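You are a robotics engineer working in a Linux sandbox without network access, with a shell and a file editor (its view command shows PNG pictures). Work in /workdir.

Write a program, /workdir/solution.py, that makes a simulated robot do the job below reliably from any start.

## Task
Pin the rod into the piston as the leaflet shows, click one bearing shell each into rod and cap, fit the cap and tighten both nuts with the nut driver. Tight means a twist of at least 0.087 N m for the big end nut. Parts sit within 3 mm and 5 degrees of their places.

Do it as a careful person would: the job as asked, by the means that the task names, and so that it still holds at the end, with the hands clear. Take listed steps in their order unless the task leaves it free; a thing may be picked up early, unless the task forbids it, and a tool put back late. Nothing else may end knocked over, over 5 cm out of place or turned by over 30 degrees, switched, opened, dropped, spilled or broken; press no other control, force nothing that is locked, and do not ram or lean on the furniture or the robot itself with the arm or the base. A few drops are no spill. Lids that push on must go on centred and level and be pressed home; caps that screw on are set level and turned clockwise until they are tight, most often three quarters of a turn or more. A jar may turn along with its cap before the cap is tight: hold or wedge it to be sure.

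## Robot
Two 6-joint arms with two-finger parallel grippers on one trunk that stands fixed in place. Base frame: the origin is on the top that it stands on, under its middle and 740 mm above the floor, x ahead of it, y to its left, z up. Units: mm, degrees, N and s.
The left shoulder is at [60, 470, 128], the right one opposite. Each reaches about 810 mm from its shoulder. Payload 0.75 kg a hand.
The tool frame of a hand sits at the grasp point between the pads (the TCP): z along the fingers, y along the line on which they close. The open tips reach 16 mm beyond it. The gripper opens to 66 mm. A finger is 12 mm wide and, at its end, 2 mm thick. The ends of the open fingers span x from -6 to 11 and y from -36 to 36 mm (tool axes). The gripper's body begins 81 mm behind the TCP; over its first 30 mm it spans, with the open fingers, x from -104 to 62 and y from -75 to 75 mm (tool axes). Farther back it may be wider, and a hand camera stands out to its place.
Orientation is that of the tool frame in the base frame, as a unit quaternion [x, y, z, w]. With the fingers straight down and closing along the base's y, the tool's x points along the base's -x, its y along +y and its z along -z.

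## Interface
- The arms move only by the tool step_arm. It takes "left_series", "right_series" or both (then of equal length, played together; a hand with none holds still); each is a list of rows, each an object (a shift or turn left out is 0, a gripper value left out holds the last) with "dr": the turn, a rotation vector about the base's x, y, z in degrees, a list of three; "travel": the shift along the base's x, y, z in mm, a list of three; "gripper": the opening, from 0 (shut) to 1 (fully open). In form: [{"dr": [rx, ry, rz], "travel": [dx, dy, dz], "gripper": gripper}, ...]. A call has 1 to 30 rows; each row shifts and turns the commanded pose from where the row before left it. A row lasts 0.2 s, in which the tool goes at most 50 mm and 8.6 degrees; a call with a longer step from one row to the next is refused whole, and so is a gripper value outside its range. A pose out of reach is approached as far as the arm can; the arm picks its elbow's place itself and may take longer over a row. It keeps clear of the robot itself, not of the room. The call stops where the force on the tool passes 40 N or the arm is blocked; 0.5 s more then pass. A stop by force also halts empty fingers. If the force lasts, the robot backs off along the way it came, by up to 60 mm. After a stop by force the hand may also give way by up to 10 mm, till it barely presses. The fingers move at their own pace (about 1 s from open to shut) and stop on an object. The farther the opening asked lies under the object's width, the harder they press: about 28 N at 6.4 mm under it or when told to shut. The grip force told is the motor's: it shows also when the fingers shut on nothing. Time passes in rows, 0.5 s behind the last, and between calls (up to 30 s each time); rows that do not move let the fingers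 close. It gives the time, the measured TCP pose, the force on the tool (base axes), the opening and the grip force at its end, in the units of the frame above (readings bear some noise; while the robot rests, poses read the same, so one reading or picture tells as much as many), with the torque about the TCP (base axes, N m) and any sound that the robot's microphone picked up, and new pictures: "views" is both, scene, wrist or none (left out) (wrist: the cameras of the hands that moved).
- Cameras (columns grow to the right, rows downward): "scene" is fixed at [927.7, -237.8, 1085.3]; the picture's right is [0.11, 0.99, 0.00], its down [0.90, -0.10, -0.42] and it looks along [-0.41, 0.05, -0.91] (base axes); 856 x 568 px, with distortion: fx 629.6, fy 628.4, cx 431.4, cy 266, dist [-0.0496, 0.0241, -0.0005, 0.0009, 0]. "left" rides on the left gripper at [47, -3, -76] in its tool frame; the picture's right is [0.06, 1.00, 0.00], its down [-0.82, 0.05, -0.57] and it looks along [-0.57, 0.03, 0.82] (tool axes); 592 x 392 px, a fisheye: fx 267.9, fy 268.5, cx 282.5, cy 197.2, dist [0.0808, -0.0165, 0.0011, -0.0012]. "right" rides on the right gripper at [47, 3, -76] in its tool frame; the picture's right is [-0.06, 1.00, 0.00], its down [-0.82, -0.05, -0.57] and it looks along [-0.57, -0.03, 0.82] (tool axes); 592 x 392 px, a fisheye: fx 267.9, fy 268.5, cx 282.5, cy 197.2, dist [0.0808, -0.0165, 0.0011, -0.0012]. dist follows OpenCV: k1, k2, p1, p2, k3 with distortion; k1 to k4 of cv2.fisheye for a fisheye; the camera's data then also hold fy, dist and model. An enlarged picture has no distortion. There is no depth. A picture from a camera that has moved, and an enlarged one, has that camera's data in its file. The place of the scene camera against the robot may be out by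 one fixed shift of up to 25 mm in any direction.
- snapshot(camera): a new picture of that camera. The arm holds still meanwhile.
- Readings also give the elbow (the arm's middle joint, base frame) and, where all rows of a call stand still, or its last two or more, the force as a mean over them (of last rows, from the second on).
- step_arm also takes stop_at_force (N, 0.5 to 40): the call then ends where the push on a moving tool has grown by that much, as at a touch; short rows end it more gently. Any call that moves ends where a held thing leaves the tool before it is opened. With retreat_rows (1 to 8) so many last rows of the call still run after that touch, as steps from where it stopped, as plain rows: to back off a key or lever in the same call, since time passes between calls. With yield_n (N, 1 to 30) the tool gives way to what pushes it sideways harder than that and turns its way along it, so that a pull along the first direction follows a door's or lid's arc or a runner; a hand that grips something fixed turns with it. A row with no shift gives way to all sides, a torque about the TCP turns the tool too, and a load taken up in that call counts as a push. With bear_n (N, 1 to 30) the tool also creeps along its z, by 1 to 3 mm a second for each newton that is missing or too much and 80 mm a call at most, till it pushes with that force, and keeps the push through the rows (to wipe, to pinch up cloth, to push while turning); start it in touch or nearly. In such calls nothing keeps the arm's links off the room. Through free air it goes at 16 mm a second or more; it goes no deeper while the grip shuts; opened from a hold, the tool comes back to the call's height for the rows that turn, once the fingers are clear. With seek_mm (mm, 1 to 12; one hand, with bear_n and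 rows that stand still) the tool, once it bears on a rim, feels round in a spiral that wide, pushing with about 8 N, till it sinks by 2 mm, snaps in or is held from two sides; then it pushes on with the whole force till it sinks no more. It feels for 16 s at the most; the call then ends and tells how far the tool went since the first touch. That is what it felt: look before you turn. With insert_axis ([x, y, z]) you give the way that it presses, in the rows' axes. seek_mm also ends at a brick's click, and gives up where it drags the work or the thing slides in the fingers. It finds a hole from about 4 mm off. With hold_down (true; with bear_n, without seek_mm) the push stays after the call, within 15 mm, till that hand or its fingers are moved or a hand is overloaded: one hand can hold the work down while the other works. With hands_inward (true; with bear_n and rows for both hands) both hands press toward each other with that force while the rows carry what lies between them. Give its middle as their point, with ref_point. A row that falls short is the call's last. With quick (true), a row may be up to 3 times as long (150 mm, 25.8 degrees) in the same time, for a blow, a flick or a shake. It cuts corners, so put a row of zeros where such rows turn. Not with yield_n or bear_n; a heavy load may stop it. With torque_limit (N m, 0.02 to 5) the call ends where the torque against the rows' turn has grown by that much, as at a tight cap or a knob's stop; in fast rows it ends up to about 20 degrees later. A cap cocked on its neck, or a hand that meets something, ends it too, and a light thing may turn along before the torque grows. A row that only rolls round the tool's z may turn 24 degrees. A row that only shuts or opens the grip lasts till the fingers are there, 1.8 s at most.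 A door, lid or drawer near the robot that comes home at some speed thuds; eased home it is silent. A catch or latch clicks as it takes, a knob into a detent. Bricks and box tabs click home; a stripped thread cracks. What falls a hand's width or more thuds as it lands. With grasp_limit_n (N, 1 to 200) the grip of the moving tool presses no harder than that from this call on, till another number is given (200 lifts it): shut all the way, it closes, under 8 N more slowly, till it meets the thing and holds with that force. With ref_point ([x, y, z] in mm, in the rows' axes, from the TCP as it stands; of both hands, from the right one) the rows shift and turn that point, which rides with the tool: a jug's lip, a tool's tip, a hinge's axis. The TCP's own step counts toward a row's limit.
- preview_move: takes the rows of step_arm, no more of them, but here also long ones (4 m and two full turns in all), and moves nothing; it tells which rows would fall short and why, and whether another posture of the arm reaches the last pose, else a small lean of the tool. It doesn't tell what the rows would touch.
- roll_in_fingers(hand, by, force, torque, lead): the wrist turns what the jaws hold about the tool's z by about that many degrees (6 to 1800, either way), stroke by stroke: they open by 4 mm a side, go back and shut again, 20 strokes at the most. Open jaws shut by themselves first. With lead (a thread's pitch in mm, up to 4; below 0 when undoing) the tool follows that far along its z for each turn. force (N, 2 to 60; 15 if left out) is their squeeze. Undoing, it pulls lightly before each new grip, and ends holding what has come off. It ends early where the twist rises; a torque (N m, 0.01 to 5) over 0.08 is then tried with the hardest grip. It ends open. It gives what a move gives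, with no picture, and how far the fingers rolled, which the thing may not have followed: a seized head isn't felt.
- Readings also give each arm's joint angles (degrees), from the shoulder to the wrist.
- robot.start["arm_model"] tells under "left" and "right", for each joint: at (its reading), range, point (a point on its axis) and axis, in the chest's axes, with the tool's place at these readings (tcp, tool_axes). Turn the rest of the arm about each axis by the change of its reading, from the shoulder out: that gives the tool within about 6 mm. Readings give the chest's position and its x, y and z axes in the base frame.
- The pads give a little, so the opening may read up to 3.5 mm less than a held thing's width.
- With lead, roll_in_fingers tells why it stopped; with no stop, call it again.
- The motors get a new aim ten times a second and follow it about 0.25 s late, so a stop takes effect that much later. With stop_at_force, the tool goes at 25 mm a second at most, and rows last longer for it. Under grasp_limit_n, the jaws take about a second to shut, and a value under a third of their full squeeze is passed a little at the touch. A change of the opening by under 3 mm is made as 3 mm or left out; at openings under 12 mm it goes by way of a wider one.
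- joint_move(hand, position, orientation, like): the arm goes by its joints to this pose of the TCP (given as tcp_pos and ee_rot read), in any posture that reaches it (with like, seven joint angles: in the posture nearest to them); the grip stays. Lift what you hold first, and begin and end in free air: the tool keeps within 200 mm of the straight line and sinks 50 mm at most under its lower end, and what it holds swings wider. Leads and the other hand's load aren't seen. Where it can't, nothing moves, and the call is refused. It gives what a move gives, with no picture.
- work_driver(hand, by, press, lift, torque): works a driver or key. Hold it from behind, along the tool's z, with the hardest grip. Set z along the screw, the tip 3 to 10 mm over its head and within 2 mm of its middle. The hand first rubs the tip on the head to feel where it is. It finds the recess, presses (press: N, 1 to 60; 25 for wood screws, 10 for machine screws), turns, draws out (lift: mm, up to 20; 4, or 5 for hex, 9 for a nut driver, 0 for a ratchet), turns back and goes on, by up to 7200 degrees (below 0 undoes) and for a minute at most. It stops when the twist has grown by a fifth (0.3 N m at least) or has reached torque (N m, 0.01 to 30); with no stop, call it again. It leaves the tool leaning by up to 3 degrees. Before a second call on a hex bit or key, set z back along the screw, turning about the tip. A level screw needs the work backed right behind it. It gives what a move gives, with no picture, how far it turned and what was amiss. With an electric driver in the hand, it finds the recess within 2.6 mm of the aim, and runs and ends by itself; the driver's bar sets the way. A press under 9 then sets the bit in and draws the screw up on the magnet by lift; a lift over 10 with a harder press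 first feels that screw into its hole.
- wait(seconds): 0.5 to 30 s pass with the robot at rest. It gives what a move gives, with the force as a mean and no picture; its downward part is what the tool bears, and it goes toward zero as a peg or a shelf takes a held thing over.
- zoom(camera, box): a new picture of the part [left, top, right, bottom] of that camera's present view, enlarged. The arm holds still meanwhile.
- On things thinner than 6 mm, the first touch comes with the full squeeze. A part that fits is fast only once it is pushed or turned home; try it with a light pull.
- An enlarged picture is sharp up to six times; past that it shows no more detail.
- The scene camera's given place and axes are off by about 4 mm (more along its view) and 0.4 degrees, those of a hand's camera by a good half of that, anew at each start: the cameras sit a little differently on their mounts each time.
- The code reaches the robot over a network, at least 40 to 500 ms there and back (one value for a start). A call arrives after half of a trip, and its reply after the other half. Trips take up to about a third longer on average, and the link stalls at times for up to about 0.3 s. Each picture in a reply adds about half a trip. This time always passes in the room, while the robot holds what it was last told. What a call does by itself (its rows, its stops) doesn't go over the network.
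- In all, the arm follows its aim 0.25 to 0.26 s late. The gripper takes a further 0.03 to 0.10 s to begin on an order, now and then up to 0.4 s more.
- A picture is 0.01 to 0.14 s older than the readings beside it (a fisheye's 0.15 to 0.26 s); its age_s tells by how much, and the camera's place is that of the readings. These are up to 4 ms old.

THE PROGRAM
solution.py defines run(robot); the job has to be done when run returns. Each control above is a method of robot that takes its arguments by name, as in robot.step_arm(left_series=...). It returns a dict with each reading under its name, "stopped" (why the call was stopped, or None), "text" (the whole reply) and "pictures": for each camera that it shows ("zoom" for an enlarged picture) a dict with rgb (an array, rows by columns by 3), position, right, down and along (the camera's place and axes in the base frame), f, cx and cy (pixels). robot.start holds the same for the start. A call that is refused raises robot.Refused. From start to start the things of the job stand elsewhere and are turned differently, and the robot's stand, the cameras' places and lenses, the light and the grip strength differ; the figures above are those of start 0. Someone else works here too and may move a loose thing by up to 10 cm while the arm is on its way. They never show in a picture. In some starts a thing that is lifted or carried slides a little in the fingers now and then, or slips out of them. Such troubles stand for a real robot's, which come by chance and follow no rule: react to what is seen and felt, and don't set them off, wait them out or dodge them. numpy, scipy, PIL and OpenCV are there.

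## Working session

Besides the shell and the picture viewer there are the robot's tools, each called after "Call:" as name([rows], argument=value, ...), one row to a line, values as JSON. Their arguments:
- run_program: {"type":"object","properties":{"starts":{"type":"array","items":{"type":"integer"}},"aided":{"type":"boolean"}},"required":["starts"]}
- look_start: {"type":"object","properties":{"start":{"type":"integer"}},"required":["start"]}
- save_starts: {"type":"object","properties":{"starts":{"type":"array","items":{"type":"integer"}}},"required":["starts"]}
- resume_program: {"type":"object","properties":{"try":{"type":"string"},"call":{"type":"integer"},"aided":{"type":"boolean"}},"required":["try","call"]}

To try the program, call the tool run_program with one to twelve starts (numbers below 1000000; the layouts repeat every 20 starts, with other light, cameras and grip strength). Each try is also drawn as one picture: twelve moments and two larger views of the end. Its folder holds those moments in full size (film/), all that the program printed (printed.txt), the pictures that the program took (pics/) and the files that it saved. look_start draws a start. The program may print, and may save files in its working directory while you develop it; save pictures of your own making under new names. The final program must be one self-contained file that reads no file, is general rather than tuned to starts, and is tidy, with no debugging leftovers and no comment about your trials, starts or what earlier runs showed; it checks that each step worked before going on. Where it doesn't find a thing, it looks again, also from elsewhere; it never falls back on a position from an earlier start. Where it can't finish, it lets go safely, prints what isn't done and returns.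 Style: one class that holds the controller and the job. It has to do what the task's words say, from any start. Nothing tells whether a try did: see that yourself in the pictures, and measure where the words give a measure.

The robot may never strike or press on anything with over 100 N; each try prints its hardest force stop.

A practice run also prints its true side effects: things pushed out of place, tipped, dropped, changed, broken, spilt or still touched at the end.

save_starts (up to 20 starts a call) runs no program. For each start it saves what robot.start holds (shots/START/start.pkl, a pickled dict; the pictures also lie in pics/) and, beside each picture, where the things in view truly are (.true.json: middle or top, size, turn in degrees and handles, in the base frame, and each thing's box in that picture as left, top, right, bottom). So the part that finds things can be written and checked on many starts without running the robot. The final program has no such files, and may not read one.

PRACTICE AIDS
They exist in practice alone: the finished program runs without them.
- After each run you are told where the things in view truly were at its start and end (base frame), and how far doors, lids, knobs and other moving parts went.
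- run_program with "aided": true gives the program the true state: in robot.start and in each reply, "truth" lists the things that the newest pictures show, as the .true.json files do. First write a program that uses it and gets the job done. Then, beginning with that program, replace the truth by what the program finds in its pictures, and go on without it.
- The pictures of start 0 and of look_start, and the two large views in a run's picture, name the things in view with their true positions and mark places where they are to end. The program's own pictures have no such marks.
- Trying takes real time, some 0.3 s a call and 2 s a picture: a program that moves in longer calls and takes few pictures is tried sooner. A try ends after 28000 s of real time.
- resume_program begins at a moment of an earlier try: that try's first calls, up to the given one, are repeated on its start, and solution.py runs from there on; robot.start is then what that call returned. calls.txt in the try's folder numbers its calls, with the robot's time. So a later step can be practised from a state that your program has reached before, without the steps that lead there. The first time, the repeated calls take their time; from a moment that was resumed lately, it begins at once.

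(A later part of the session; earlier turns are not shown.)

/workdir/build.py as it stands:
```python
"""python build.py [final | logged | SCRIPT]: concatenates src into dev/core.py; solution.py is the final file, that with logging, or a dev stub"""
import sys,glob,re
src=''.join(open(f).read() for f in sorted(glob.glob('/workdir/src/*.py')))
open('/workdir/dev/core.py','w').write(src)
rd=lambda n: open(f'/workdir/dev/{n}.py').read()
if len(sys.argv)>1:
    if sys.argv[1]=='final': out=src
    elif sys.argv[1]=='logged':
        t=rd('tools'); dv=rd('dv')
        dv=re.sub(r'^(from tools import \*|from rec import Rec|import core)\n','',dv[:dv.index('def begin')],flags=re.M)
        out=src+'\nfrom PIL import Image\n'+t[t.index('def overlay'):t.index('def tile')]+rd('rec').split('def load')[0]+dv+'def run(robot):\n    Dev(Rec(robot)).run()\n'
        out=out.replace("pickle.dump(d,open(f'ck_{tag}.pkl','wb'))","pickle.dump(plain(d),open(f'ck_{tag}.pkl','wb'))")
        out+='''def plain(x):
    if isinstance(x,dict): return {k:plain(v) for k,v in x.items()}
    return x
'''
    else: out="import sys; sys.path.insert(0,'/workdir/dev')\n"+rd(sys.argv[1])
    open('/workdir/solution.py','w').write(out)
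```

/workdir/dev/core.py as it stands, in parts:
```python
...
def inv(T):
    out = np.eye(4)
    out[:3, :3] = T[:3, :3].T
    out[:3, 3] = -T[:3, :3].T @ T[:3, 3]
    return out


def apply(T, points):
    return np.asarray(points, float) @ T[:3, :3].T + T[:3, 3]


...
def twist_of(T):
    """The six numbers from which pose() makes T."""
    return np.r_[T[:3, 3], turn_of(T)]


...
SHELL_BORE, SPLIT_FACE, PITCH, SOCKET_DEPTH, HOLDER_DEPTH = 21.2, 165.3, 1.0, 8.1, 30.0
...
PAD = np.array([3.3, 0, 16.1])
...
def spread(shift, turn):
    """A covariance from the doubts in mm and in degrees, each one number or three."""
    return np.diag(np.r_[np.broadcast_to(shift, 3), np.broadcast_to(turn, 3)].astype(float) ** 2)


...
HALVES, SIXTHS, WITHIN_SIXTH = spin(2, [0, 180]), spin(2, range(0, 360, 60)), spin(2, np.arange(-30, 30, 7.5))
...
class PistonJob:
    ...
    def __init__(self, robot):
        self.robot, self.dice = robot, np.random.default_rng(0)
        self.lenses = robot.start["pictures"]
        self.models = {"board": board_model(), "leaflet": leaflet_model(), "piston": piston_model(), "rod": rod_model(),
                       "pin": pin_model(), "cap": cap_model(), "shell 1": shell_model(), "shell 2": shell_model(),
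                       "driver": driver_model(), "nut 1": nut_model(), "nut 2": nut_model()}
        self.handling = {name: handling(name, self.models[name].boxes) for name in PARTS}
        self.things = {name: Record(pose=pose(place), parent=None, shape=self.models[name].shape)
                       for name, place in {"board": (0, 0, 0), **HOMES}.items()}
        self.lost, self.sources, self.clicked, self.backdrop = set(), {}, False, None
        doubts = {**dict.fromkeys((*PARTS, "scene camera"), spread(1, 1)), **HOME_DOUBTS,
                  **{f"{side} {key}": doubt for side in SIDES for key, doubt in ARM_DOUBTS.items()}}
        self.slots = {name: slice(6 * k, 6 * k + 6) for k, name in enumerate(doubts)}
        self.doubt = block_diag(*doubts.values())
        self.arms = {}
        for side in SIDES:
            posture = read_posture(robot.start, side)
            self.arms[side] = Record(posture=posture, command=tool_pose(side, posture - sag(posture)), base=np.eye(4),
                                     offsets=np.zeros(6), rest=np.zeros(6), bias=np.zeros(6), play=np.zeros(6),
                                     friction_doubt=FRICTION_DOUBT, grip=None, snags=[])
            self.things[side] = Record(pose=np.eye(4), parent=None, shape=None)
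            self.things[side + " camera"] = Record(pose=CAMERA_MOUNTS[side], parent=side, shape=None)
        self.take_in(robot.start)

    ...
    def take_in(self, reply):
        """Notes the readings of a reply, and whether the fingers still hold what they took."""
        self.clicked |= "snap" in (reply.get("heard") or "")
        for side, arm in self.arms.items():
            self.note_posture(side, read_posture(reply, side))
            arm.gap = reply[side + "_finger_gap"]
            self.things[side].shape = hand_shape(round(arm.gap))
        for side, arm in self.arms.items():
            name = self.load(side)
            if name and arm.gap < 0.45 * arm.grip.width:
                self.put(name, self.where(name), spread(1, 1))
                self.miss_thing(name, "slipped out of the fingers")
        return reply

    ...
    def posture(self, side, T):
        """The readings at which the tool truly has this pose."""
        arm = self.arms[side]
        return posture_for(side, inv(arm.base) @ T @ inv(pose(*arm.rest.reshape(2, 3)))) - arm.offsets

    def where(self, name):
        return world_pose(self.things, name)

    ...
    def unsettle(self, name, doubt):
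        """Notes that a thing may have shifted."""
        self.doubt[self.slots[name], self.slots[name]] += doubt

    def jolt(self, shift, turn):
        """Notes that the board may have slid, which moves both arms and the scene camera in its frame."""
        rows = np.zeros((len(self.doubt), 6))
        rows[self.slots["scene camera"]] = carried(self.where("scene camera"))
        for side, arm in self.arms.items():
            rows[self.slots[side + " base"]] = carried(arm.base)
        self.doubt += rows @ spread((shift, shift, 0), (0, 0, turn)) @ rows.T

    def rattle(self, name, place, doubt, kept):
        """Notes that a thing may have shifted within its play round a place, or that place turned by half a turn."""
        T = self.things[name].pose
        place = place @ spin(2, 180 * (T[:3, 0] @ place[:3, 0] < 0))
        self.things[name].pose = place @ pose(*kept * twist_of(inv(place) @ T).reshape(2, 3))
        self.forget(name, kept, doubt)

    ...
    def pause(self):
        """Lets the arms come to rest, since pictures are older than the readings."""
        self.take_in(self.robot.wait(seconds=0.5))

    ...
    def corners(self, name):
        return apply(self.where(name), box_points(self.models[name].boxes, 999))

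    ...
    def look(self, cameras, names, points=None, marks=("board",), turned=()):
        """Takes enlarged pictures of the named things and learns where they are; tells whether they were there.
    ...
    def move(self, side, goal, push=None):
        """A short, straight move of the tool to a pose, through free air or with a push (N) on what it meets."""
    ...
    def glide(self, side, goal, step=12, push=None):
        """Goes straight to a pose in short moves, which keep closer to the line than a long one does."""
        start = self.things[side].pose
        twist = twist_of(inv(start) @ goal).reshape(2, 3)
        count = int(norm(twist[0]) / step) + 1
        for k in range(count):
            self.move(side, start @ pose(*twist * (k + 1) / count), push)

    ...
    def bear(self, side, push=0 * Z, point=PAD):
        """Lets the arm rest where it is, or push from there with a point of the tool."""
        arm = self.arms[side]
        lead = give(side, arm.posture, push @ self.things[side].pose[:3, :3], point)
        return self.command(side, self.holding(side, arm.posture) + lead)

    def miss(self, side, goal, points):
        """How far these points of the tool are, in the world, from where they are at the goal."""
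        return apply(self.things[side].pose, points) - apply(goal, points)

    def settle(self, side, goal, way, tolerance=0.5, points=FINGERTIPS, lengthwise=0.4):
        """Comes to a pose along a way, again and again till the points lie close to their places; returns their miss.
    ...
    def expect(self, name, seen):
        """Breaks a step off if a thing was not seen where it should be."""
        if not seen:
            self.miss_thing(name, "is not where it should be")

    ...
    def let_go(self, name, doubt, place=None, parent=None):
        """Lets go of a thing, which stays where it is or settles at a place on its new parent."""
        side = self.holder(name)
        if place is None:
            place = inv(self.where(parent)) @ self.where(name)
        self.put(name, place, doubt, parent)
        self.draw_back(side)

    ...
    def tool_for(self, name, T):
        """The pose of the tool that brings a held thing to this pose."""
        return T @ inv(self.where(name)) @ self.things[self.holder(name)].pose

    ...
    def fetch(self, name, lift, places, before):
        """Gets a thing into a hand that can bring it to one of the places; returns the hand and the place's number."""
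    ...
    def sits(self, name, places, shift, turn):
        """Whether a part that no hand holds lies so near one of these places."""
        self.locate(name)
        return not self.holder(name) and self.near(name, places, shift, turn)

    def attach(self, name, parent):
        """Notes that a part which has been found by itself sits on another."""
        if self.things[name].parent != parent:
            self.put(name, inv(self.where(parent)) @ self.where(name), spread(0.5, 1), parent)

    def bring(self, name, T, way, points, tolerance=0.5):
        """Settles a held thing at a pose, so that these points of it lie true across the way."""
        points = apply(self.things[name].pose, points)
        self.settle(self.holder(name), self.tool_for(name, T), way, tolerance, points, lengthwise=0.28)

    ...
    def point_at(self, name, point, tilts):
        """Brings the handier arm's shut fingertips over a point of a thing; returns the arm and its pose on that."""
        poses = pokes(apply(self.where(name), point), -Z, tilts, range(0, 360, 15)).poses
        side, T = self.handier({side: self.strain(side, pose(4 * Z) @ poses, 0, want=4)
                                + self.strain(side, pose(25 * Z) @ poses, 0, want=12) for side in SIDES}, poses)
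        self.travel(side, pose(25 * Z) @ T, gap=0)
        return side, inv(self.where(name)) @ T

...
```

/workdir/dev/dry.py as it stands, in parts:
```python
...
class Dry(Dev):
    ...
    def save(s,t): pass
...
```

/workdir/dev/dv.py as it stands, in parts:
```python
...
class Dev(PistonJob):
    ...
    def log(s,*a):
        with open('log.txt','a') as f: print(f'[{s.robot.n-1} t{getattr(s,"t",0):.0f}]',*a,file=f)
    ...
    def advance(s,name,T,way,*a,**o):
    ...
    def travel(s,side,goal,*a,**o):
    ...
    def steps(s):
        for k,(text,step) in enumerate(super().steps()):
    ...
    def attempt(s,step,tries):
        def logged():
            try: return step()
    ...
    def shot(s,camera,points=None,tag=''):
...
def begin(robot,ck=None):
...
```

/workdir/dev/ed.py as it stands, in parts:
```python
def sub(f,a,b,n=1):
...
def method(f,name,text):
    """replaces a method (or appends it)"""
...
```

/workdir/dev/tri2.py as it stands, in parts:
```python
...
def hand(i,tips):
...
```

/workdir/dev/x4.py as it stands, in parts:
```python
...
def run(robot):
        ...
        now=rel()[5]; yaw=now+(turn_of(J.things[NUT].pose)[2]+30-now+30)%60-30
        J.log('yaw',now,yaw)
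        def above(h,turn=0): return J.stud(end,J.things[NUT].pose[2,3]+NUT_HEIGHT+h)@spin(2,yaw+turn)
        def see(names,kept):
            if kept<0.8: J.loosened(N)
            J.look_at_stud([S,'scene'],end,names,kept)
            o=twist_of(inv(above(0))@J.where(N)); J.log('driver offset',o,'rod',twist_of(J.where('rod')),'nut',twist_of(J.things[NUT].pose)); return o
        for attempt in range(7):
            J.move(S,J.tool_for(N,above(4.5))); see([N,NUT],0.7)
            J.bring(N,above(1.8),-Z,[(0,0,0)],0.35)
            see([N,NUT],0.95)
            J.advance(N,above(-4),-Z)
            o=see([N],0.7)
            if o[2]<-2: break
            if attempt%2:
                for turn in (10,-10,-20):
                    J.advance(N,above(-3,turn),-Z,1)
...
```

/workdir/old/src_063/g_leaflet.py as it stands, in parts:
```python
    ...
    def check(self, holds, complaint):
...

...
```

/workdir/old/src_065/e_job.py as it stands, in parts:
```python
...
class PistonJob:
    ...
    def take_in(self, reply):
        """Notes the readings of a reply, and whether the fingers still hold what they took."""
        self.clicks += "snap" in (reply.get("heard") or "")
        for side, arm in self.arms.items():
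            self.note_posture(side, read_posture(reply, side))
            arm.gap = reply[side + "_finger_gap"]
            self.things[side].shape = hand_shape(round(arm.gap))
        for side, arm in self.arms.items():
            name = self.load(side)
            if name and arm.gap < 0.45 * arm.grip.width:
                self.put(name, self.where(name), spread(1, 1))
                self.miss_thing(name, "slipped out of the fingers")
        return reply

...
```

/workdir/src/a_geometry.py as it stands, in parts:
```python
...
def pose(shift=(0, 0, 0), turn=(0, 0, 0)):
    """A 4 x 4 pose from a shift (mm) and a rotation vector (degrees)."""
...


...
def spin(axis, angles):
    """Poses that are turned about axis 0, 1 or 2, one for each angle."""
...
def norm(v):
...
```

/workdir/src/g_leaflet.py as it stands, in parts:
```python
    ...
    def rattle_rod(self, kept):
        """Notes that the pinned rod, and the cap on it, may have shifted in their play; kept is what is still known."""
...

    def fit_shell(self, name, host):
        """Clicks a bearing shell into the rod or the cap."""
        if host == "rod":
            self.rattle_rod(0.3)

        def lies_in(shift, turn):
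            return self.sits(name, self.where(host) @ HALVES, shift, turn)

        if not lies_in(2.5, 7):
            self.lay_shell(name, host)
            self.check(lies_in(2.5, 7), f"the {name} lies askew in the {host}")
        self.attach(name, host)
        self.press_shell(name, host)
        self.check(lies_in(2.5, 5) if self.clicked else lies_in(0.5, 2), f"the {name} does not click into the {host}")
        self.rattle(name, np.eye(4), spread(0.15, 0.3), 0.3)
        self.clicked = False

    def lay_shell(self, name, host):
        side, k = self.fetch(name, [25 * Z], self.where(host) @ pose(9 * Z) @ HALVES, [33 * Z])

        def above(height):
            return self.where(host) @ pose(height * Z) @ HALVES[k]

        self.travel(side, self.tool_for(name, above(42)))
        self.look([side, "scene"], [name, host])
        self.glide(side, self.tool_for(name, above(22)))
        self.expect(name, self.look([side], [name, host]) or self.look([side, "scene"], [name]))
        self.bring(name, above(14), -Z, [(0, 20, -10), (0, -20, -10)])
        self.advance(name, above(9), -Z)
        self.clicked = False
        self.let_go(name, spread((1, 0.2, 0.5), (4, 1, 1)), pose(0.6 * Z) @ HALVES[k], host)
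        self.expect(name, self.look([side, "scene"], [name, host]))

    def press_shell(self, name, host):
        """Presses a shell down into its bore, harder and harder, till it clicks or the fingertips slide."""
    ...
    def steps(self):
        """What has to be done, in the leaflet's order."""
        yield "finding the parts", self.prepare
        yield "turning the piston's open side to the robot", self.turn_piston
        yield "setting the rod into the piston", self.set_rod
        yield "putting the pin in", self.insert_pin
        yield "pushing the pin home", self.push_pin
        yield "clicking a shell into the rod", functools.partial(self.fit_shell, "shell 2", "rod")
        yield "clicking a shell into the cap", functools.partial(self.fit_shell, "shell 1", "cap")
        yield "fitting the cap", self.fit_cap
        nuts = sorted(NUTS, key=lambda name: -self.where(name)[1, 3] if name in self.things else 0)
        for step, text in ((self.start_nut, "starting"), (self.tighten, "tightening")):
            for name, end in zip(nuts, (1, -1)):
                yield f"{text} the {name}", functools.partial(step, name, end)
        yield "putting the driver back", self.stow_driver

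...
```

View /workdir/pics/m80c.png

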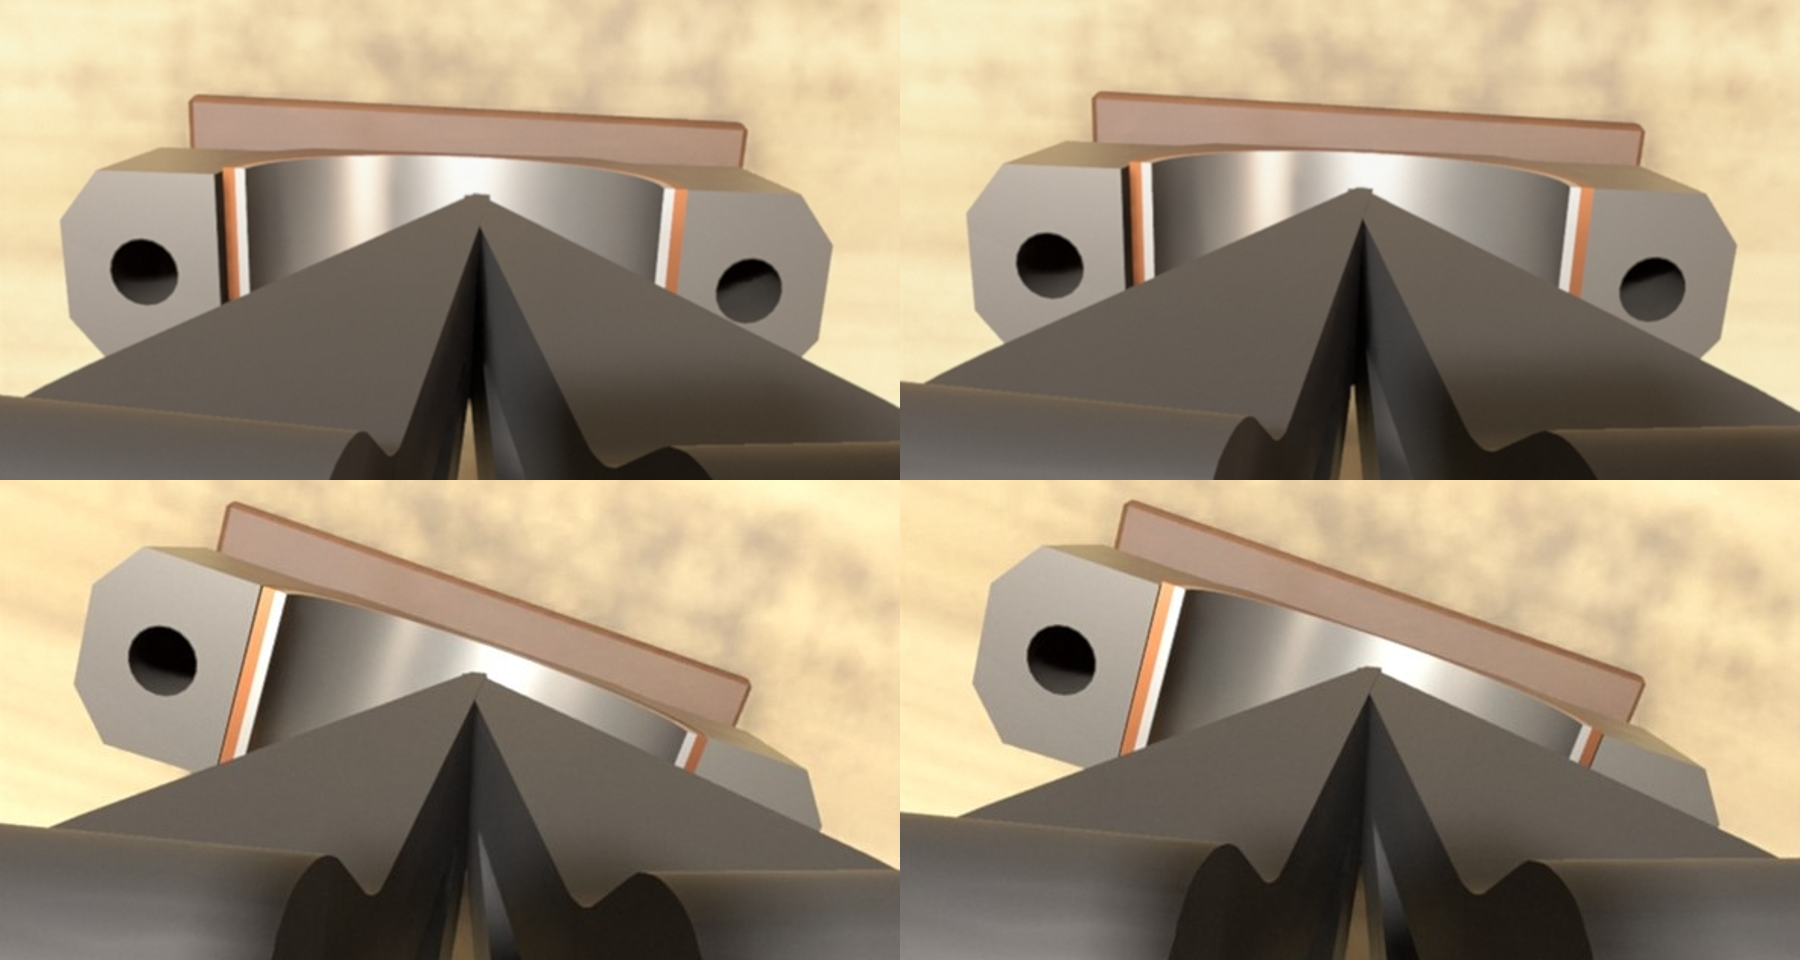

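```bash
cd /workdir/dev; python - <<'E'
from ed import *
sub('e','self.lost, self.sources, self.clicked, self.backdrop = set(), {}, False, None','self.lost, self.sources, self.clicks, self.backdrop = set(), {}, 0, None')
sub('e','self.clicked |= "snap" in (reply.get("heard") or "")','self.clicks += "snap" in (reply.get("heard") or "")')
method('g','fit_shell','''    def fit_shell(self, name, host, earlier_clicks):
        """Clicks a bearing shell into the rod or the cap; one that lies rolled in its bore is levelled first."""
        if host == "rod":
            self.rattle_rod(0.3)

        def lies_in(turn, rolls=range(-24, 25, 6)):
            return self.sits(name, self.where(host) @ HALVES[:, None] @ spin(0, rolls), 2.5, turn)

        if not lies_in(7):
            self.lay_shell(name, host)
            self.check(lies_in(7), f"the {name} lies askew in the {host}")
        self.attach(name, host)
        side = self.press_shell(host)
        if self.clicks == earlier_clicks:
            self.level_shell(host)
            side = self.press_shell(host)
        self.rattle(name, np.eye(4), spread((0.8, 0.3, 0.5), (1.5, 0.7, 0.7)), 0)
        self.expect(name, self.look([side, "scene"], [name, host]))
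        self.check(self.clicks > earlier_clicks and lies_in(5, [0]), f"the {name} does not click into the {host}")
        self.rattle(name, np.eye(4), spread(0.15, 0.3), 0.3)
''')
sub('g','''        self.clicked = False
        self.let_go(name, spread((1, 0.2''','''        self.let_go(name, spread((1, 0.2''')
method('g','press_shell','''    def press_shell(self, host):
        """Presses a shell down, harder and harder, till it clicks or the fingertips slide; returns the hand."""
        side, T = self.point_at(host, (0, 0, -SHELL_BORE), range(15, 61, 5))
        self.look([side], [host])
        goal, lead, clicks = pose(-1 * Z) @ self.where(host) @ T, 0 * Z, self.clicks
        self.settle(side, pose(4 * Z) @ goal, -Z, 0.8)
        for force in (0, 8, 14, 19, 24, 29):
            if self.move(side, pose(lead) @ goal, -force * Z)["stopped"] or self.clicks > clicks:
                break
            drift = self.miss(side, goal, PAD) * [1, 1, 0]
            if norm(drift) > 4.2:
                self.arms[side].snags.append(self.posture(side, goal))
                break
            lead = lead - 0.7 * drift * (norm(drift) > 2.4)
        self.bear(side)
        self.move(side, pose(20 * Z) @ self.where(host) @ T)
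        self.unsettle(host, spread((0.5, 0.5, 0.1), 0.3))
        self.jolt(0.5, 0.1)
        return side

    def level_shell(self, host):
        """Lowers the fingertips to the split face over each end of a shell, which takes a proud end down with them."""
        for end in (1, -1):
            side, T = self.point_at(host, (0, end * 22.3, 0), range(15, 61, 5))
            self.look([side], [host])
            goal = self.where(host) @ T
            self.settle(side, pose(8 * Z) @ goal, -Z, 0.6)
            self.glide(side, goal, 5, 0 * Z)
            self.move(side, pose(20 * Z) @ goal)
''')
sub('g','functools.partial(self.fit_shell, "shell 2", "rod")','functools.partial(self.fit_shell, "shell 2", "rod", self.clicks)')
sub('g','functools.partial(self.fit_shell, "shell 1", "cap")','functools.partial(self.fit_shell, "shell 1", "cap", self.clicks)')
E
cd ..; grep -n "clicked" src/*; diff old/src_070/g_leaflet.py src/g_leaflet.py | head -120; awk 'length>120' src/*.py; ls dev | head -80; grep -n "checkpoint" runs/069_start7[45]/log.txt runs/069_start64/log.txt runs/069_start68/log.txt runs/069_start69/log.txt| grep "s5\|s6"; ls runs/069_start64/ck*; grep -n "def spin" -A12 src/a_geometry.py; for d in runs/070_*; do echo $d $(stat -c %y $d/pics/001_scene.png | cut -c12-19) $(stat -c %y $d/printed.txt | cut -c12-19) $(tail -1 $d/calls.txt); done; nproc
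```

```text
125,126c125,126
<     def fit_shell(self, name, host):
<         """Clicks a bearing shell into the rod or the cap."""
---
>     def fit_shell(self, name, host, earlier_clicks):
>         """Clicks a bearing shell into the rod or the cap; one that lies rolled in its bore is levelled first."""
130,131c130,131
<         def lies_in(shift, turn):
<             return self.sits(name, self.where(host) @ HALVES, shift, turn)
---
>         def lies_in(turn, rolls=range(-24, 25, 6)):
>             return self.sits(name, self.where(host) @ HALVES[:, None] @ spin(0, rolls), 2.5, turn)
133c133
<         if not lies_in(2.5, 7):
---
>         if not lies_in(7):
135c135
<             self.check(lies_in(2.5, 7), f"the {name} lies askew in the {host}")
---
>             self.check(lies_in(7), f"the {name} lies askew in the {host}")
137,138c137,143
<         self.press_shell(name, host)
<         self.check(lies_in(2.5, 5) if self.clicked else lies_in(0.5, 2), f"the {name} does not click into the {host}")
---
>         side = self.press_shell(host)
>         if self.clicks == earlier_clicks:
>             self.level_shell(host)
>             side = self.press_shell(host)
>         self.rattle(name, np.eye(4), spread((0.8, 0.3, 0.5), (1.5, 0.7, 0.7)), 0)
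>         self.expect(name, self.look([side, "scene"], [name, host]))
>         self.check(self.clicks > earlier_clicks and lies_in(5, [0]), f"the {name} does not click into the {host}")
140d144
<         self.clicked = False
154d157
<         self.clicked = False
158,159c161,162
<     def press_shell(self, name, host):
<         """Presses a shell down into its bore, harder and harder, till it clicks or the fingertips slide."""
---
>     def press_shell(self, host):
>         """Presses a shell down, harder and harder, till it clicks or the fingertips slide; returns the hand."""
162c165
<         goal, lead = pose(-1 * Z) @ self.where(host) @ T, 0 * Z
---
>         goal, lead, clicks = pose(-1 * Z) @ self.where(host) @ T, 0 * Z, self.clicks
165c168
<             if self.move(side, pose(lead) @ goal, -force * Z)["stopped"] or self.clicked:
---
>             if self.move(side, pose(lead) @ goal, -force * Z)["stopped"] or self.clicks > clicks:
174d176
<         self.rattle(name, np.eye(4), spread((0.8, 0.3, 0.5), (1.5, 0.7, 0.7)), 0)
177c179,189
<         self.expect(name, self.look([side, "scene"], [name, host]))
---
>         return side
> 
>     def level_shell(self, host):
>         """Lowers the fingertips to the split face over each end of a shell, which takes a proud end down with them."""
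>         for end in (1, -1):
>             side, T = self.point_at(host, (0, end * 22.3, 0), range(15, 61, 5))
>             self.look([side], [host])
>             goal = self.where(host) @ T
>             self.settle(side, pose(8 * Z) @ goal, -Z, 0.6)
>             self.glide(side, goal, 5, 0 * Z)
>             self.move(side, pose(20 * Z) @ goal)
420,421c432,433
<         yield "clicking a shell into the rod", functools.partial(self.fit_shell, "shell 2", "rod")
<         yield "clicking a shell into the cap", functools.partial(self.fit_shell, "shell 1", "cap")
---
>         yield "clicking a shell into the rod", functools.partial(self.fit_shell, "shell 2", "rod", self.clicks)
>         yield "clicking a shell into the cap", functools.partial(self.fit_shell, "shell 1", "cap", self.clicks)
__pycache__
an1.py
an10.py
an11.py
an12.py
an2.py
an3.py
an4.py
an5.py
an6.py
an7.py
an8.py
an9.py
ba.py
ba1.py
ba2.py
cache
calls.py
cams0.pkl
cams1.pkl
cams1b.pkl
core.py
dial.py
dial2.py
dial3.py
dry.py
dv.py
e3.py
ed.py
err_0.pkl
err_13.pkl
err_5.pkl
fing.pkl
fing.py
fit2.pkl
full.py
geo.py
kin.py
m1.py
m2.py
mv.py
off.py
plot.py
pmodel.py
rec.py
s1.py
st1.py
st2.py
study.py
t1.py
t_arm.py
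t_ctl.py
t_ctl2.py
t_ctl3.py
t_ctl4.py
t_ctl5.py
t_err.py
t_err2.py
t_fing.py
t_mount.py
t_noise.py
t_scene.py
t_set.py
t_set2.py
t_set3.py
t_set4.py
t_zoom.py
tm.py
tools.py
tri0.py
tri1.py
tri2.py
x1.py
x2.py
x3.py
x4.py
x5.py
x6.py
x7.py
x8.py
runs/069_start74/log.txt:247:[350 t431] checkpoint s5
runs/069_start74/log.txt:291:[403 t494] checkpoint s6
runs/069_start75/log.txt:201:[279 t342] checkpoint s5
runs/069_start75/log.txt:238:[334 t409] checkpoint s6
runs/069_start64/log.txt:215:[298 t464] checkpoint s5
runs/069_start64/log.txt:252:[356 t547] checkpoint s6
runs/069_start68/log.txt:193:[281 t356] checkpoint s5
runs/069_start68/log.txt:230:[340 t426] checkpoint s6
runs/069_start69/log.txt:211:[307 t416] checkpoint s5
runs/069_start69/log.txt:256:[372 t495] checkpoint s6
runs/069_start64/ck_s1.pkl
runs/069_start64/ck_s10.pkl
runs/069_start64/ck_s11.pkl
runs/069_start64/ck_s12.pkl
runs/069_start64/ck_s13.pkl
runs/069_start64/ck_s2.pkl
runs/069_start64/ck_s3.pkl
runs/069_start64/ck_s4.pkl
runs/069_start64/ck_s5.pkl
runs/069_start64/ck_s6.pkl
runs/069_start64/ck_s7.pkl
runs/069_start64/ck_s8.pkl
runs/069_start64/ck_s9.pkl
53:def spin(axis, angles):
54-    """Poses that are turned about axis 0, 1 or 2, one for each angle."""
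55-    c, s = np.cos(np.radians(angles)), np.sin(np.radians(angles))
56-    i, j = (axis + 1) % 3, (axis + 2) % 3
57-    out = np.zeros(np.shape(c) + (4, 4)) + np.eye(4)
58-    out[..., i, i], out[..., i, j], out[..., j, i], out[..., j, j] = c, -s, s, c
59-    return out
60-
61-
62-def flattened(T, height=0):
63-    """The part of a pose that is a slide over the table, with this share of its height."""
64-    out = spin(2, np.degrees(np.arctan2(T[..., 1, 0] - T[..., 0, 1], T[..., 0, 0] + T[..., 1, 1])))
65-    out[..., :3, 3] = T[..., :3, 3] * [1, 1, height]
runs/070_start77 00:00:00 17:19:40 1156 1591.1 s step_arm
runs/070_start78 00:00:00 17:26:48 1203 2029.2 s step_arm
runs/070_start79 00:00:00 17:19:46 1094 1668.6 s step_arm
runs/070_start80 00:00:00 17:20:00 1039 1607.0 s step_arm
runs/070_start81 00:00:00 17:21:50 1093 1735.0 s step_arm
runs/070_start82 00:00:00 17:20:55 1114 1578.7 s step_arm
runs/070_start83 00:00:00 17:26:58 1298 1911.5 s step_arm
runs/070_start84 00:00:00 17:26:05 1112 1938.1 s step_arm
2
```

```bash
cd /workdir; cat dev/x8.py | head -30; cat > dev/x9.py <<'E'
from dv import *
import dv
class T9(Dev):
    def lay_shell(self, name, host):
        side, k = self.fetch(name, [25 * Z], self.where(host) @ pose(9 * Z) @ HALVES, [33 * Z])
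        sign = np.sign(apply(inv(self.things[name].pose), PAD)[1])
        def above(height):
            return self.where(host) @ pose(height * Z) @ HALVES[k] @ spin(0, 13 * sign)
        self.travel(side, self.tool_for(name, above(42)))
        self.look([side, "scene"], [name, host])
        self.glide(side, self.tool_for(name, above(22)))
        self.look([side], [name, host])
        self.bring(name, above(14), -Z, [(0, 20, -10), (0, -20, -10)])
        self.advance(name, above(6), -Z)
        self.let_go(name, spread((1, 0.2, 0.5), (4, 1, 1)), pose(0.6 * Z) @ HALVES[k] @ spin(0, 13 * sign), host)
        self.look([side, "scene"], [name, host])
        self.log('laid', twist_of(self.things[name].pose), 'clicks', self.clicks)
    def level_shell(self, host):
        self.log('LEVEL', host); super().level_shell(host)
    def glide(self, side, goal, *a, **o):
        super().glide(side, goal, *a, **o); self.log('glide miss', self.miss(side, goal, PAD), self.reply[side + '_ft_force'])
def run(robot):
    dv.Dev = T9
    J = begin(robot, '/workdir/runs/069_start75/ck_s5.pkl'); J.done = 5; J.stop_at = 7
    for text, step in J.steps():
        print(text, J.attempt(step, 2), J.clicks)
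E
python build.py x9; cd dev; python -c "
import x9, core, numpy as np
print((np.eye(4) @ core.HALVES[:, None] @ core.spin(0, range(-24,25,6))).shape, (core.HALVES[:, None] @ core.spin(0, [0])).shape)"; head -3 tools.py
```

```text
from dv import *
def run(robot):
    J=begin(robot,'/workdir/runs/018_start0/ck_cal.pkl'); side='left'; a=J.arms[side]
    th=239; T=hand_poses(np.array([34*np.cos(np.radians(th)),34*np.sin(np.radians(th)),61.5]),47,th-270+3,180,3)
    g=Record(width=4.2,gap=10,depth=3,poses=T[None]); J.fingers(side,10)
    J.grasp(side,'piston',g,T); J.shot(side,J.corners('piston'))
    def rep(t):
        J.loosened('piston'); J.look([side,'scene'],['piston']); J.log(t,'piston',twist_of(J.where('piston')),'in hand',twist_of(T@J.things['piston'].pose),'gap',a.gap)
    rep('gripped'); T0=J.things[side].pose
    for z in (3,8,14,22):
        J.move(side,pose(z*Z)@T0,3*Z); rep(z)
    J.save('lifted')
    J.move(side,pose((-15,0,30))@T0,3*Z); J.take_in(J.robot.wait(seconds=5)); rep('wait')
(2, 9, 4, 4) (2, 1, 4, 4)
import os, json, glob, pickle, numpy as np, cv2
from PIL import Image
from core import *
```

Call:
resume_program(try="069_start75", call=279)

```text
start 75: the program ran to its end; ended at 505 s after 129 calls; force stops 0; side effects: none; picture: runs/071_start75/film.png
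truly, at the start (base frame, mm): forged piston rod middle [435.0, -180.0, 100.0], turned 90.0 degrees; wrist pin middle [565.0, -170.0, 35.0], turned 90.0 degrees; big end cap middle [435.0, 140.0, 34.0], turned 90.0 degrees; bearing shell middle [565.0, -290.0, 35.0], turned 90.0 degrees; bearing shell middle [465.0, -290.0, 35.0], turned 90.0 degrees; big end nut middle [385.0, 1.0, 20.0], turned -99.0 degrees; big end nut middle [599.0, -18.0, 20.0], turned -78.0 degrees; piston leaflet middle [177.0, 22.0, 133.0], turned 95.0 degrees; piston parts board middle [485.0, -20.0, 81.0], turned 90.0 degrees; slipper piston middle [505.0, -20.0, 41.0], turned 90.0 degrees; stubby nut driver middle [525.0, 260.0, 64.0], turned 90.0 degrees
truly, at the end (base frame, mm): forged piston rod middle [507.0, -21.0, 113.0], turned 91.0 degrees; big end cap middle [437.0, 138.0, 34.0], turned 90.0 degrees; bearing shell middle [437.0, 138.0, 36.0], turned 90.0 degrees; bearing shell middle [507.0, -21.0, 154.0], turned 91.0 degrees; big end nut middle [387.0, 0.0, 20.0], turned -99.0 degrees; big end nut middle [601.0, -19.0, 20.0], turned -78.0 degrees; stubby nut driver middle [527.0, 259.0, 64.0], turned 90.0 degrees; slipper piston middle [508.0, -21.0, 41.0], turned -89.0 degrees; piston parts board middle [487.0, -21.0, 81.0], turned 90.0 degrees; piston leaflet middle [177.0, 22.0, 133.0], turned 95.0 degrees
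clicking a shell into the rod None 1
clicking a shell into the cap None 2
```

```bash
cd /workdir; grep -v "advance\|choose" runs/071_start75/log.txt | cut -c1-170; ls runs/071_start75 | grep look
```

```text
[279 t342] === STEP 5 clicking a shell into the rod
[281 t350] travel left tilt 10 head -36 x [-0.86  0.48 -0.17] at [-202.  375.  338.] 0.1s
[282 t356] travel right tilt 50 head 90 x [-0.    0.64  0.77] at [ -40. -334.   75.] 0.0s
[284 t357] look right ok shell 1:0.58/52 board:0.88/233 shell 2:0.58/46 0.1s
[284 t357]       right [ 0.54 -2.35  1.    0.04 -0.02  0.11]
[286 t358] look right ok shell 2:0.74/176 board:0.75/45 0.6s
[286 t358]       shell 2 [ 0.25 -0.09  0.02 -4.9  -0.15 -0.12]
[289 t361] look right ok shell 2:0.75/193 board:0.69/22 0.4s
[291 t363] settle right 0.44 in 2
[293 t365] settle right 0.76 in 1
[294 t366] fingers right 0 -> 19.7 force 29.0
[299 t369] look right ok shell 2:0.91/237 board:0.82/49 0.1s
[299 t369]       shell 2 [ 0.17 -1.05  1.74 -1.28 -0.26 -0.64]
[300 t375] travel right tilt 38 head 91 x [-0.01  0.78  0.62] at [  0. -32. 215.] 0.1s
[303 t376] look right scene ok rod:0.94/391 shell 2:0.63/270 board:0.90/1619 2.0s
[303 t376]       right [ 0.03 -1.74  0.83  0.14 -0.1  -0.14]
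[303 t376]       rod [ 1.11 -0.72  0.07  0.12 -0.04  0.64]
[305 t380] glide miss [-0.06  0.19 -2.02] [3.5, 1.7, 3.8]
[307 t381] look right ok rod:0.97/219 shell 2:0.66/165 board:0.93/407 0.4s
[311 t385] settle right 0.55 in 4
[314 t388] fingers right 30 -> 29.8 force 0.1
[318 t390] look right scene ok rod:0.92/518 shell 2:0.62/204 board:0.91/1823 1.1s
[318 t390]       shell 2 [0.1  0.14 1.39 1.98 0.17 0.1 ]
[318 t390] laid [  0.1    0.45   1.92 -11.02   0.18   0.08] clicks 0
[318 t390]    offset shell 2 [ 0.1  -0.37  1.94 12.98  0.16  0.11]
[318 t390]    offset shell 2 [ 0.1  -0.16  1.97  6.98  0.16  0.1 ]
[318 t390]    offset shell 2 [0.1  0.04 1.98 0.98 0.17 0.09]
[318 t390]    offset shell 2 [ 0.1   0.25  1.96 -5.02  0.17  0.09]
[318 t390]    offset shell 2 [  0.1    0.45   1.92 -11.02   0.18   0.08]
[320 t402] travel right tilt 40 head -0 x [ 0.77 -0.    0.64] at [ -9.  -2. 182.] 0.3s
[322 t403] look right ok rod:0.88/180 board:0.91/350 0.1s
[323 t404] settle right 0.29 in 1
[325 t405]    push [-0. -0. -8.] miss [0.52 0.   2.86] at [  4.56  -0.94 149.73] F [5.5, 10.5, 7.3]
[326 t406]    push [ -0.  -0. -14.] miss [0.56 0.15 2.05] at [  4.6   -0.79 148.91] F [-3.0, -4.5, 14.9]
[327 t407] SOUND heard: snap 'snap'
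[327 t407]    push [ -0.  -0. -19.] miss [0.6  0.45 0.94] at [  4.63  -0.49 147.81] F [-7.8, -11.1, 16.6]
[332 t410] look right scene ok rod:0.90/432 shell 2:0.69/150 board:0.88/1428 1.3s
[332 t410]       rod [-0.1   0.8  -0.03 -0.3   0.02  0.19]
[332 t410]    offset shell 2 [ 0.23  0.17 -0.31  0.35  0.04 -0.08]
[332 t410] checkpoint s6
[332 t410] === STEP 6 clicking a shell into the cap
[334 t425] travel right tilt 20 head 90 x [-0.    0.94  0.34] at [  60. -313.   93.] 0.5s
[336 t426] look right ok shell 1:0.74/65 board:0.79/208 0.0s
[338 t427] look right ok shell 1:0.75/197 board:0.49/17 0.5s
[338 t427]       shell 1 [-0.14 -0.08 -0.06 -5.69 -0.14  0.  ]
[341 t430] look right ok shell 1:0.73/190 board:0.33/10 0.3s
[343 t432] settle right 0.48 in 2
[345 t434] settle right 0.70 in 1
[346 t434] fingers right 0 -> 19.5 force 28.7
[351 t438] look right ok shell 1:0.74/193 0.5s
[352 t444] travel right tilt 21 head 79 x [-0.15  0.93  0.34] at [-101.   29.  163.] 0.1s
[354 t450] travel left tilt 35 head -74 x [ 0.04 -0.83  0.56] at [-115.  112.  192.] 0.0s
[356 t451] look left ok shell 1:0.87/224 board:0.74/136 0.1s
[356 t451]       shell 1 [ 0.22  0.09  1.54 -0.27 -0.06 -0.02]
[359 t454] look left ok shell 1:0.88/232 board:0.70/115 0.0s
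[363 t457] settle left 0.80 in 4
[367 t460] settle left 0.79 in 3
[368 t461] fingers left 0 -> 19.5 force 29.4
[370 t463] fingers right 30 -> 30.4 force 0.0
[372 t470] travel right tilt 8 head 48 x [-0.87 -0.47 -0.13] at [-204. -339.  337.] 0.0s
[374 t471] look left ok shell 1:0.85/225 board:0.71/137 0.1s
[374 t471]       shell 1 [-0.04  0.74  0.27  0.56  0.02  0.04]
[375 t473] travel left tilt 23 head -90 x [ 0.   -0.92  0.39] at [-70. 187.  99.] 0.0s
[378 t474] look left scene ok shell 1:0.78/232 board:0.85/284 cap:0.95/335 0.2s
[380 t476] glide miss [0.13 0.22 0.26] [0.5, -1.1, 3.3]
[382 t477] look left ok shell 1:0.82/212 board:0.55/45 cap:1.00/106 0.0s
[385 t480] settle left 0.39 in 3
[388 t482] fingers left 30 -> 30.4 force 0.0
[392 t484] look left scene FAIL shell 1:0.59/219 board:0.80/294 cap:0.82/330 1.1s
[392 t484]       shell 1 [-0.15 -0.09  0.28 -5.85  0.36  0.31]
[394 t484] look scene ok board:0.91/1159 0.0s
[394 t484] follow_board [ 0.15 -0.34  0.01 -0.   -0.    0.04]
[394 t484]    offset shell 1 [ 0.05 -0.37  0.09  0.    0.01  0.03]
[394 t484]    offset cap [ 0.05 -0.38  0.    0.    0.    0.04]
[394 t484] look left scene ok shell 1:0.70/251 board:0.78/286 cap:0.78/317 1.3s
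[394 t484]       shell 1 [  0.21  -0.23   0.71 -10.32   0.05   0.3 ]
[394 t484] laid [ 0.21 -0.38  1.24  2.68  0.02  0.3 ] clicks 1
[394 t484]    offset shell 1 [ 0.21 -0.63  1.13 14.68 -0.01  0.3 ]
[394 t484]    offset shell 1 [ 0.21 -0.51  1.19  8.68  0.    0.3 ]
[394 t484]    offset shell 1 [ 0.21 -0.38  1.24  2.68  0.02  0.3 ]
[394 t484]    offset shell 1 [ 0.21 -0.25  1.27 -3.32  0.04  0.3 ]
[394 t484]    offset shell 1 [ 0.21 -0.12  1.29 -9.32  0.05  0.3 ]
[396 t497] travel left tilt 15 head -0 x [0.97 0.   0.26] at [-72. 159.  68.] 0.2s
[398 t498] look left ok board:0.94/88 cap:0.95/186 0.1s
[399 t499] settle left 0.37 in 1
[401 t501]    push [-0. -0. -8.] miss [ 1.17 -1.02  2.13] at [-64.45 158.93  29.61] F [0.3, -0.9, 14.0]
[402 t502]    push [ -0.  -0. -14.] miss [ 1.12 -0.92  1.97] at [-64.5  159.04  29.45] F [0.8, -0.1, 17.9]
[403 t502] SOUND heard: snap 'snap'
[403 t502]    push [ -0.  -0. -19.] miss [ 0.94 -0.61  0.84] at [-64.68 159.34  28.33] F [1.9, -3.6, 21.7]
[408 t505] look left scene ok shell 1:0.79/280 board:0.88/337 cap:0.97/537 0.2s
[408 t505]       cap [ 0.6  -0.64  0.11 -0.15 -0.05  0.12]
[408 t505]    offset shell 1 [-0.01 -0.18 -0.31  0.42  0.2  -0.22]
[408 t505] checkpoint s7
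look_0284_right.jpg
look_0286_right.jpg
look_0289_right.jpg
look_0299_right.jpg
look_0303_right.jpg
look_0303_scene.jpg
look_0307_right.jpg
look_0318_right.jpg
look_0318_scene.jpg
look_0322_right.jpg
look_0332_right.jpg
look_0332_scene.jpg
look_0336_right.jpg
look_0338_right.jpg
look_0341_right.jpg
look_0351_right.jpg
look_0356_left.jpg
look_0359_left.jpg
look_0374_left.jpg
look_0378_left.jpg
look_0378_scene.jpg
look_0382_left.jpg
look_0392_left.jpg
look_0392_scene.jpg
look_0394_left.jpg
look_0394_scene.jpg
look_0398_left.jpg
look_0408_left.jpg
look_0408_scene.jpg
```

```bash
cd /workdir; python - <<'E'
from PIL import Image
P='runs/070_start80/pics/'
out=Image.new('RGB',(1800,1200))
def put(f,box,k):
    i=Image.open(P+f).convert('RGB'); w,h=i.size
    i=i.crop((int(box[0]*w),int(box[1]*h),int(box[2]*w),int(box[3]*h))); s=min(600/i.width,600/i.height)
    out.paste(i.resize((int(i.width*s),int(i.height*s)),Image.LANCZOS),((k%3)*600,(k//3)*600))
put('484_zoom.png',(.3,.25,.7,.75),0); put('526_zoom.png',(.3,.25,.7,.75),1); put('543_zoom.png',(.3,.25,.7,.75),2)
put('525_zoom.png',(0,0,1,1),3); put('549_zoom.png',(0,0,1,1),4); put('562_zoom.png',(0,0,1,1),5)
out.save('pics/m80d.png')
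E
```

```text
(no output)
```

View /workdir/pics/m80d.png

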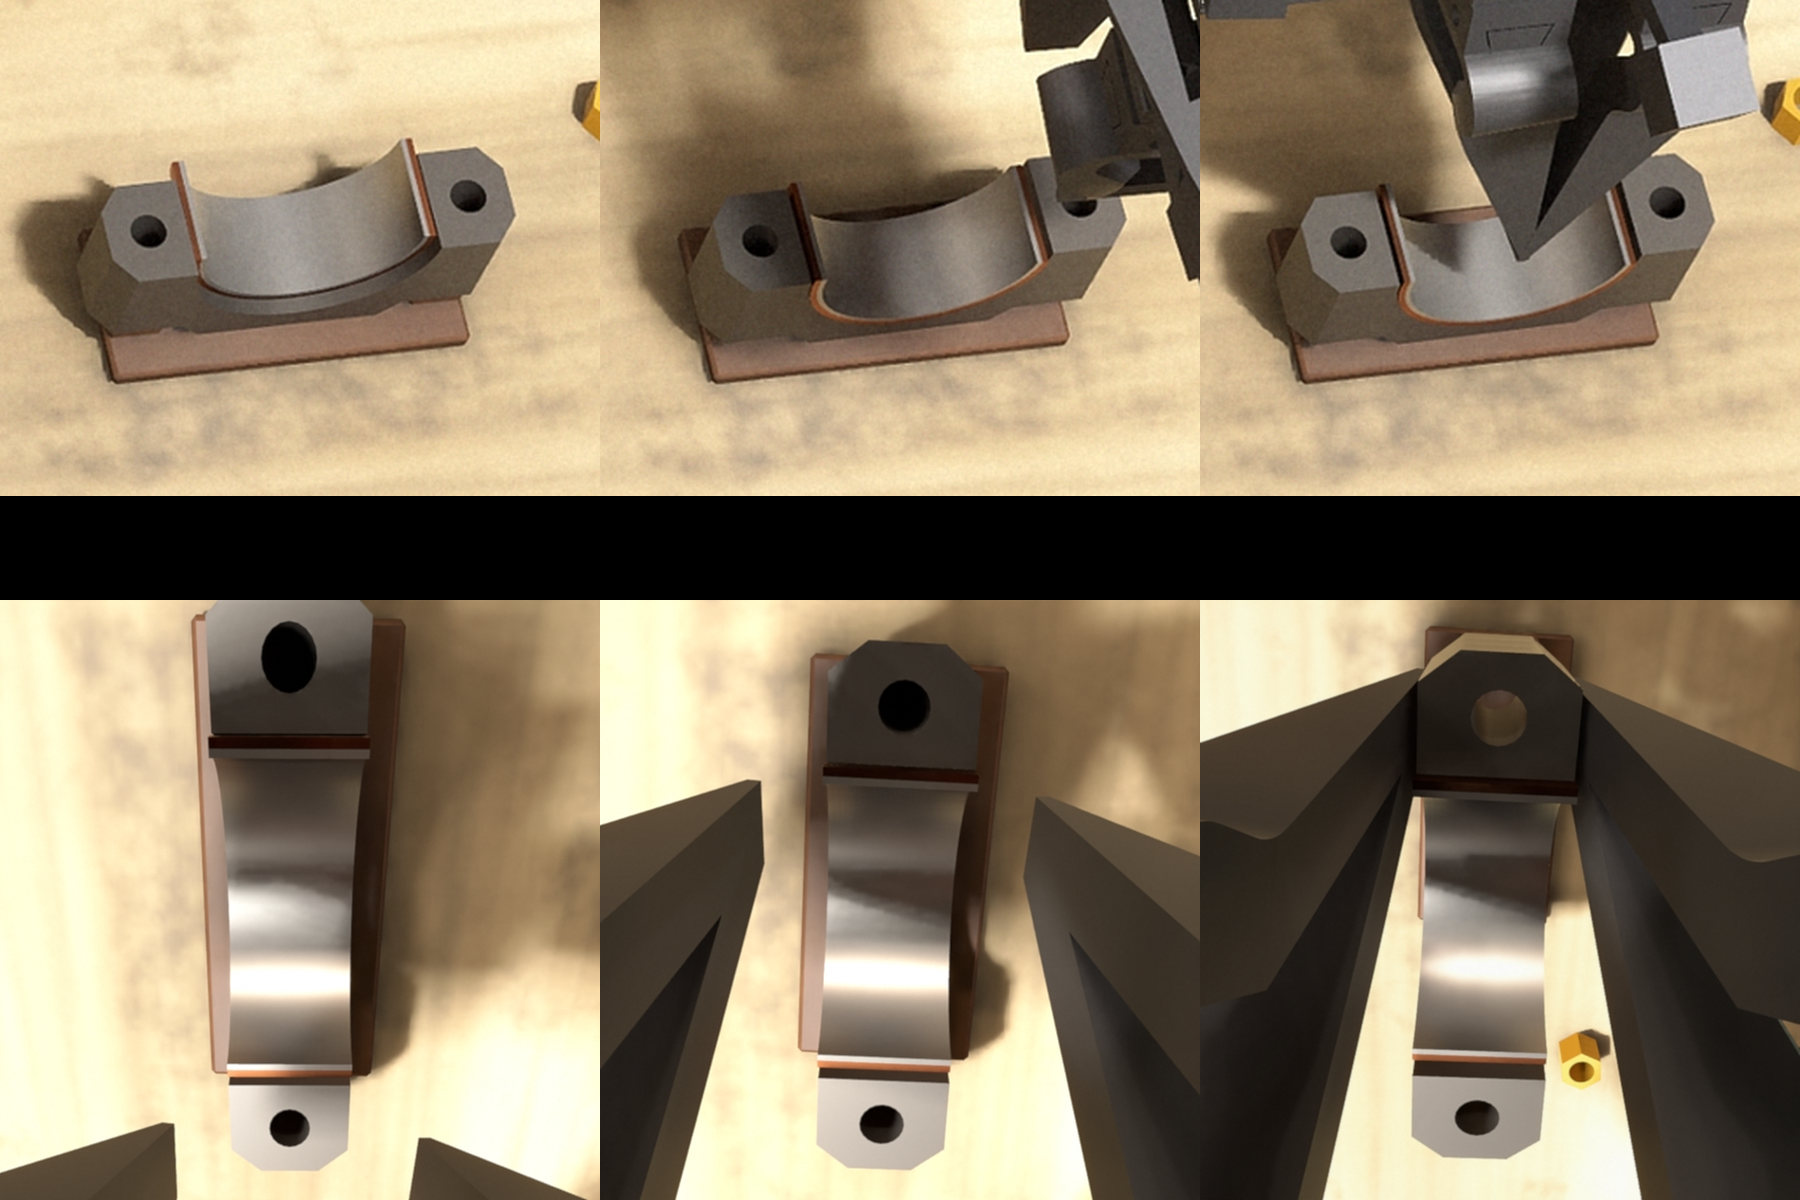

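```bash
cd /workdir; python - <<'E'
s=open('dev/x9.py').read()
s=s.replace("13 * sign","17 * sign").replace("above(6)","above(4.5)")
s=s.replace("""'clicks', self.clicks)
""","""'clicks', self.clicks)
        self.shot('scene', self.corners(name), '_before')
        self.level_shell(host)
        self.pause(); self.shot('scene', self.corners(name), '_after')
        self.put(name, pose(0.6 * Z) @ HALVES[k], spread((1, 0.2, 0.5), (4, 1, 1)), host)
""")
open('dev/x9.py','w').write(s)
E
python build.py x9
```

```text
(no output)
```

Call:
resume_program(try="069_start75", call=279)

```text
start 75: the program ran to its end; ended at 639 s after 247 calls; force stops 0; side effects: pr shell0 is still touched; picture: runs/072_start75/film.png
truly, at the start (base frame, mm): forged piston rod middle [435.0, -180.0, 100.0], turned 90.0 degrees; wrist pin middle [565.0, -170.0, 35.0], turned 90.0 degrees; big end cap middle [435.0, 140.0, 34.0], turned 90.0 degrees; bearing shell middle [565.0, -290.0, 35.0], turned 90.0 degrees; bearing shell middle [465.0, -290.0, 35.0], turned 90.0 degrees; big end nut middle [385.0, 1.0, 20.0], turned -99.0 degrees; big end nut middle [599.0, -18.0, 20.0], turned -78.0 degrees; piston leaflet middle [177.0, 22.0, 133.0], turned 95.0 degrees; piston parts board middle [485.0, -20.0, 81.0], turned 90.0 degrees; slipper piston middle [505.0, -20.0, 41.0], turned 90.0 degrees; stubby nut driver middle [525.0, 260.0, 64.0], turned 90.0 degrees
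truly, at the end (base frame, mm): forged piston rod middle [507.0, -20.0, 113.0], turned 91.0 degrees; wrist pin middle [507.0, -21.0, 46.0], turned 91.0 degrees; big end cap middle [436.0, 140.0, 34.0], turned 90.0 degrees; bearing shell middle [400.0, 125.0, 56.0], turned 78.0 degrees; bearing shell middle [507.0, -20.0, 154.0], turned 92.0 degrees; big end nut middle [387.0, 0.0, 20.0], turned -99.0 degrees; big end nut middle [601.0, -19.0, 20.0], turned -78.0 degrees; piston parts board middle [487.0, -21.0, 81.0], turned 90.0 degrees; slipper piston middle [508.0, -21.0, 41.0], turned -89.0 degrees; stubby nut driver middle [527.0, 259.0, 64.0], turned 90.0 degrees; piston leaflet middle [177.0, 22.0, 133.0], turned 95.0 degrees
clicking a shell into the rod None 1
Trouble: the shell 1 is not where it should be.
Trouble: the shell 1 is not where it should be.
clicking a shell into the cap the shell 1 is not where it should be 1
```

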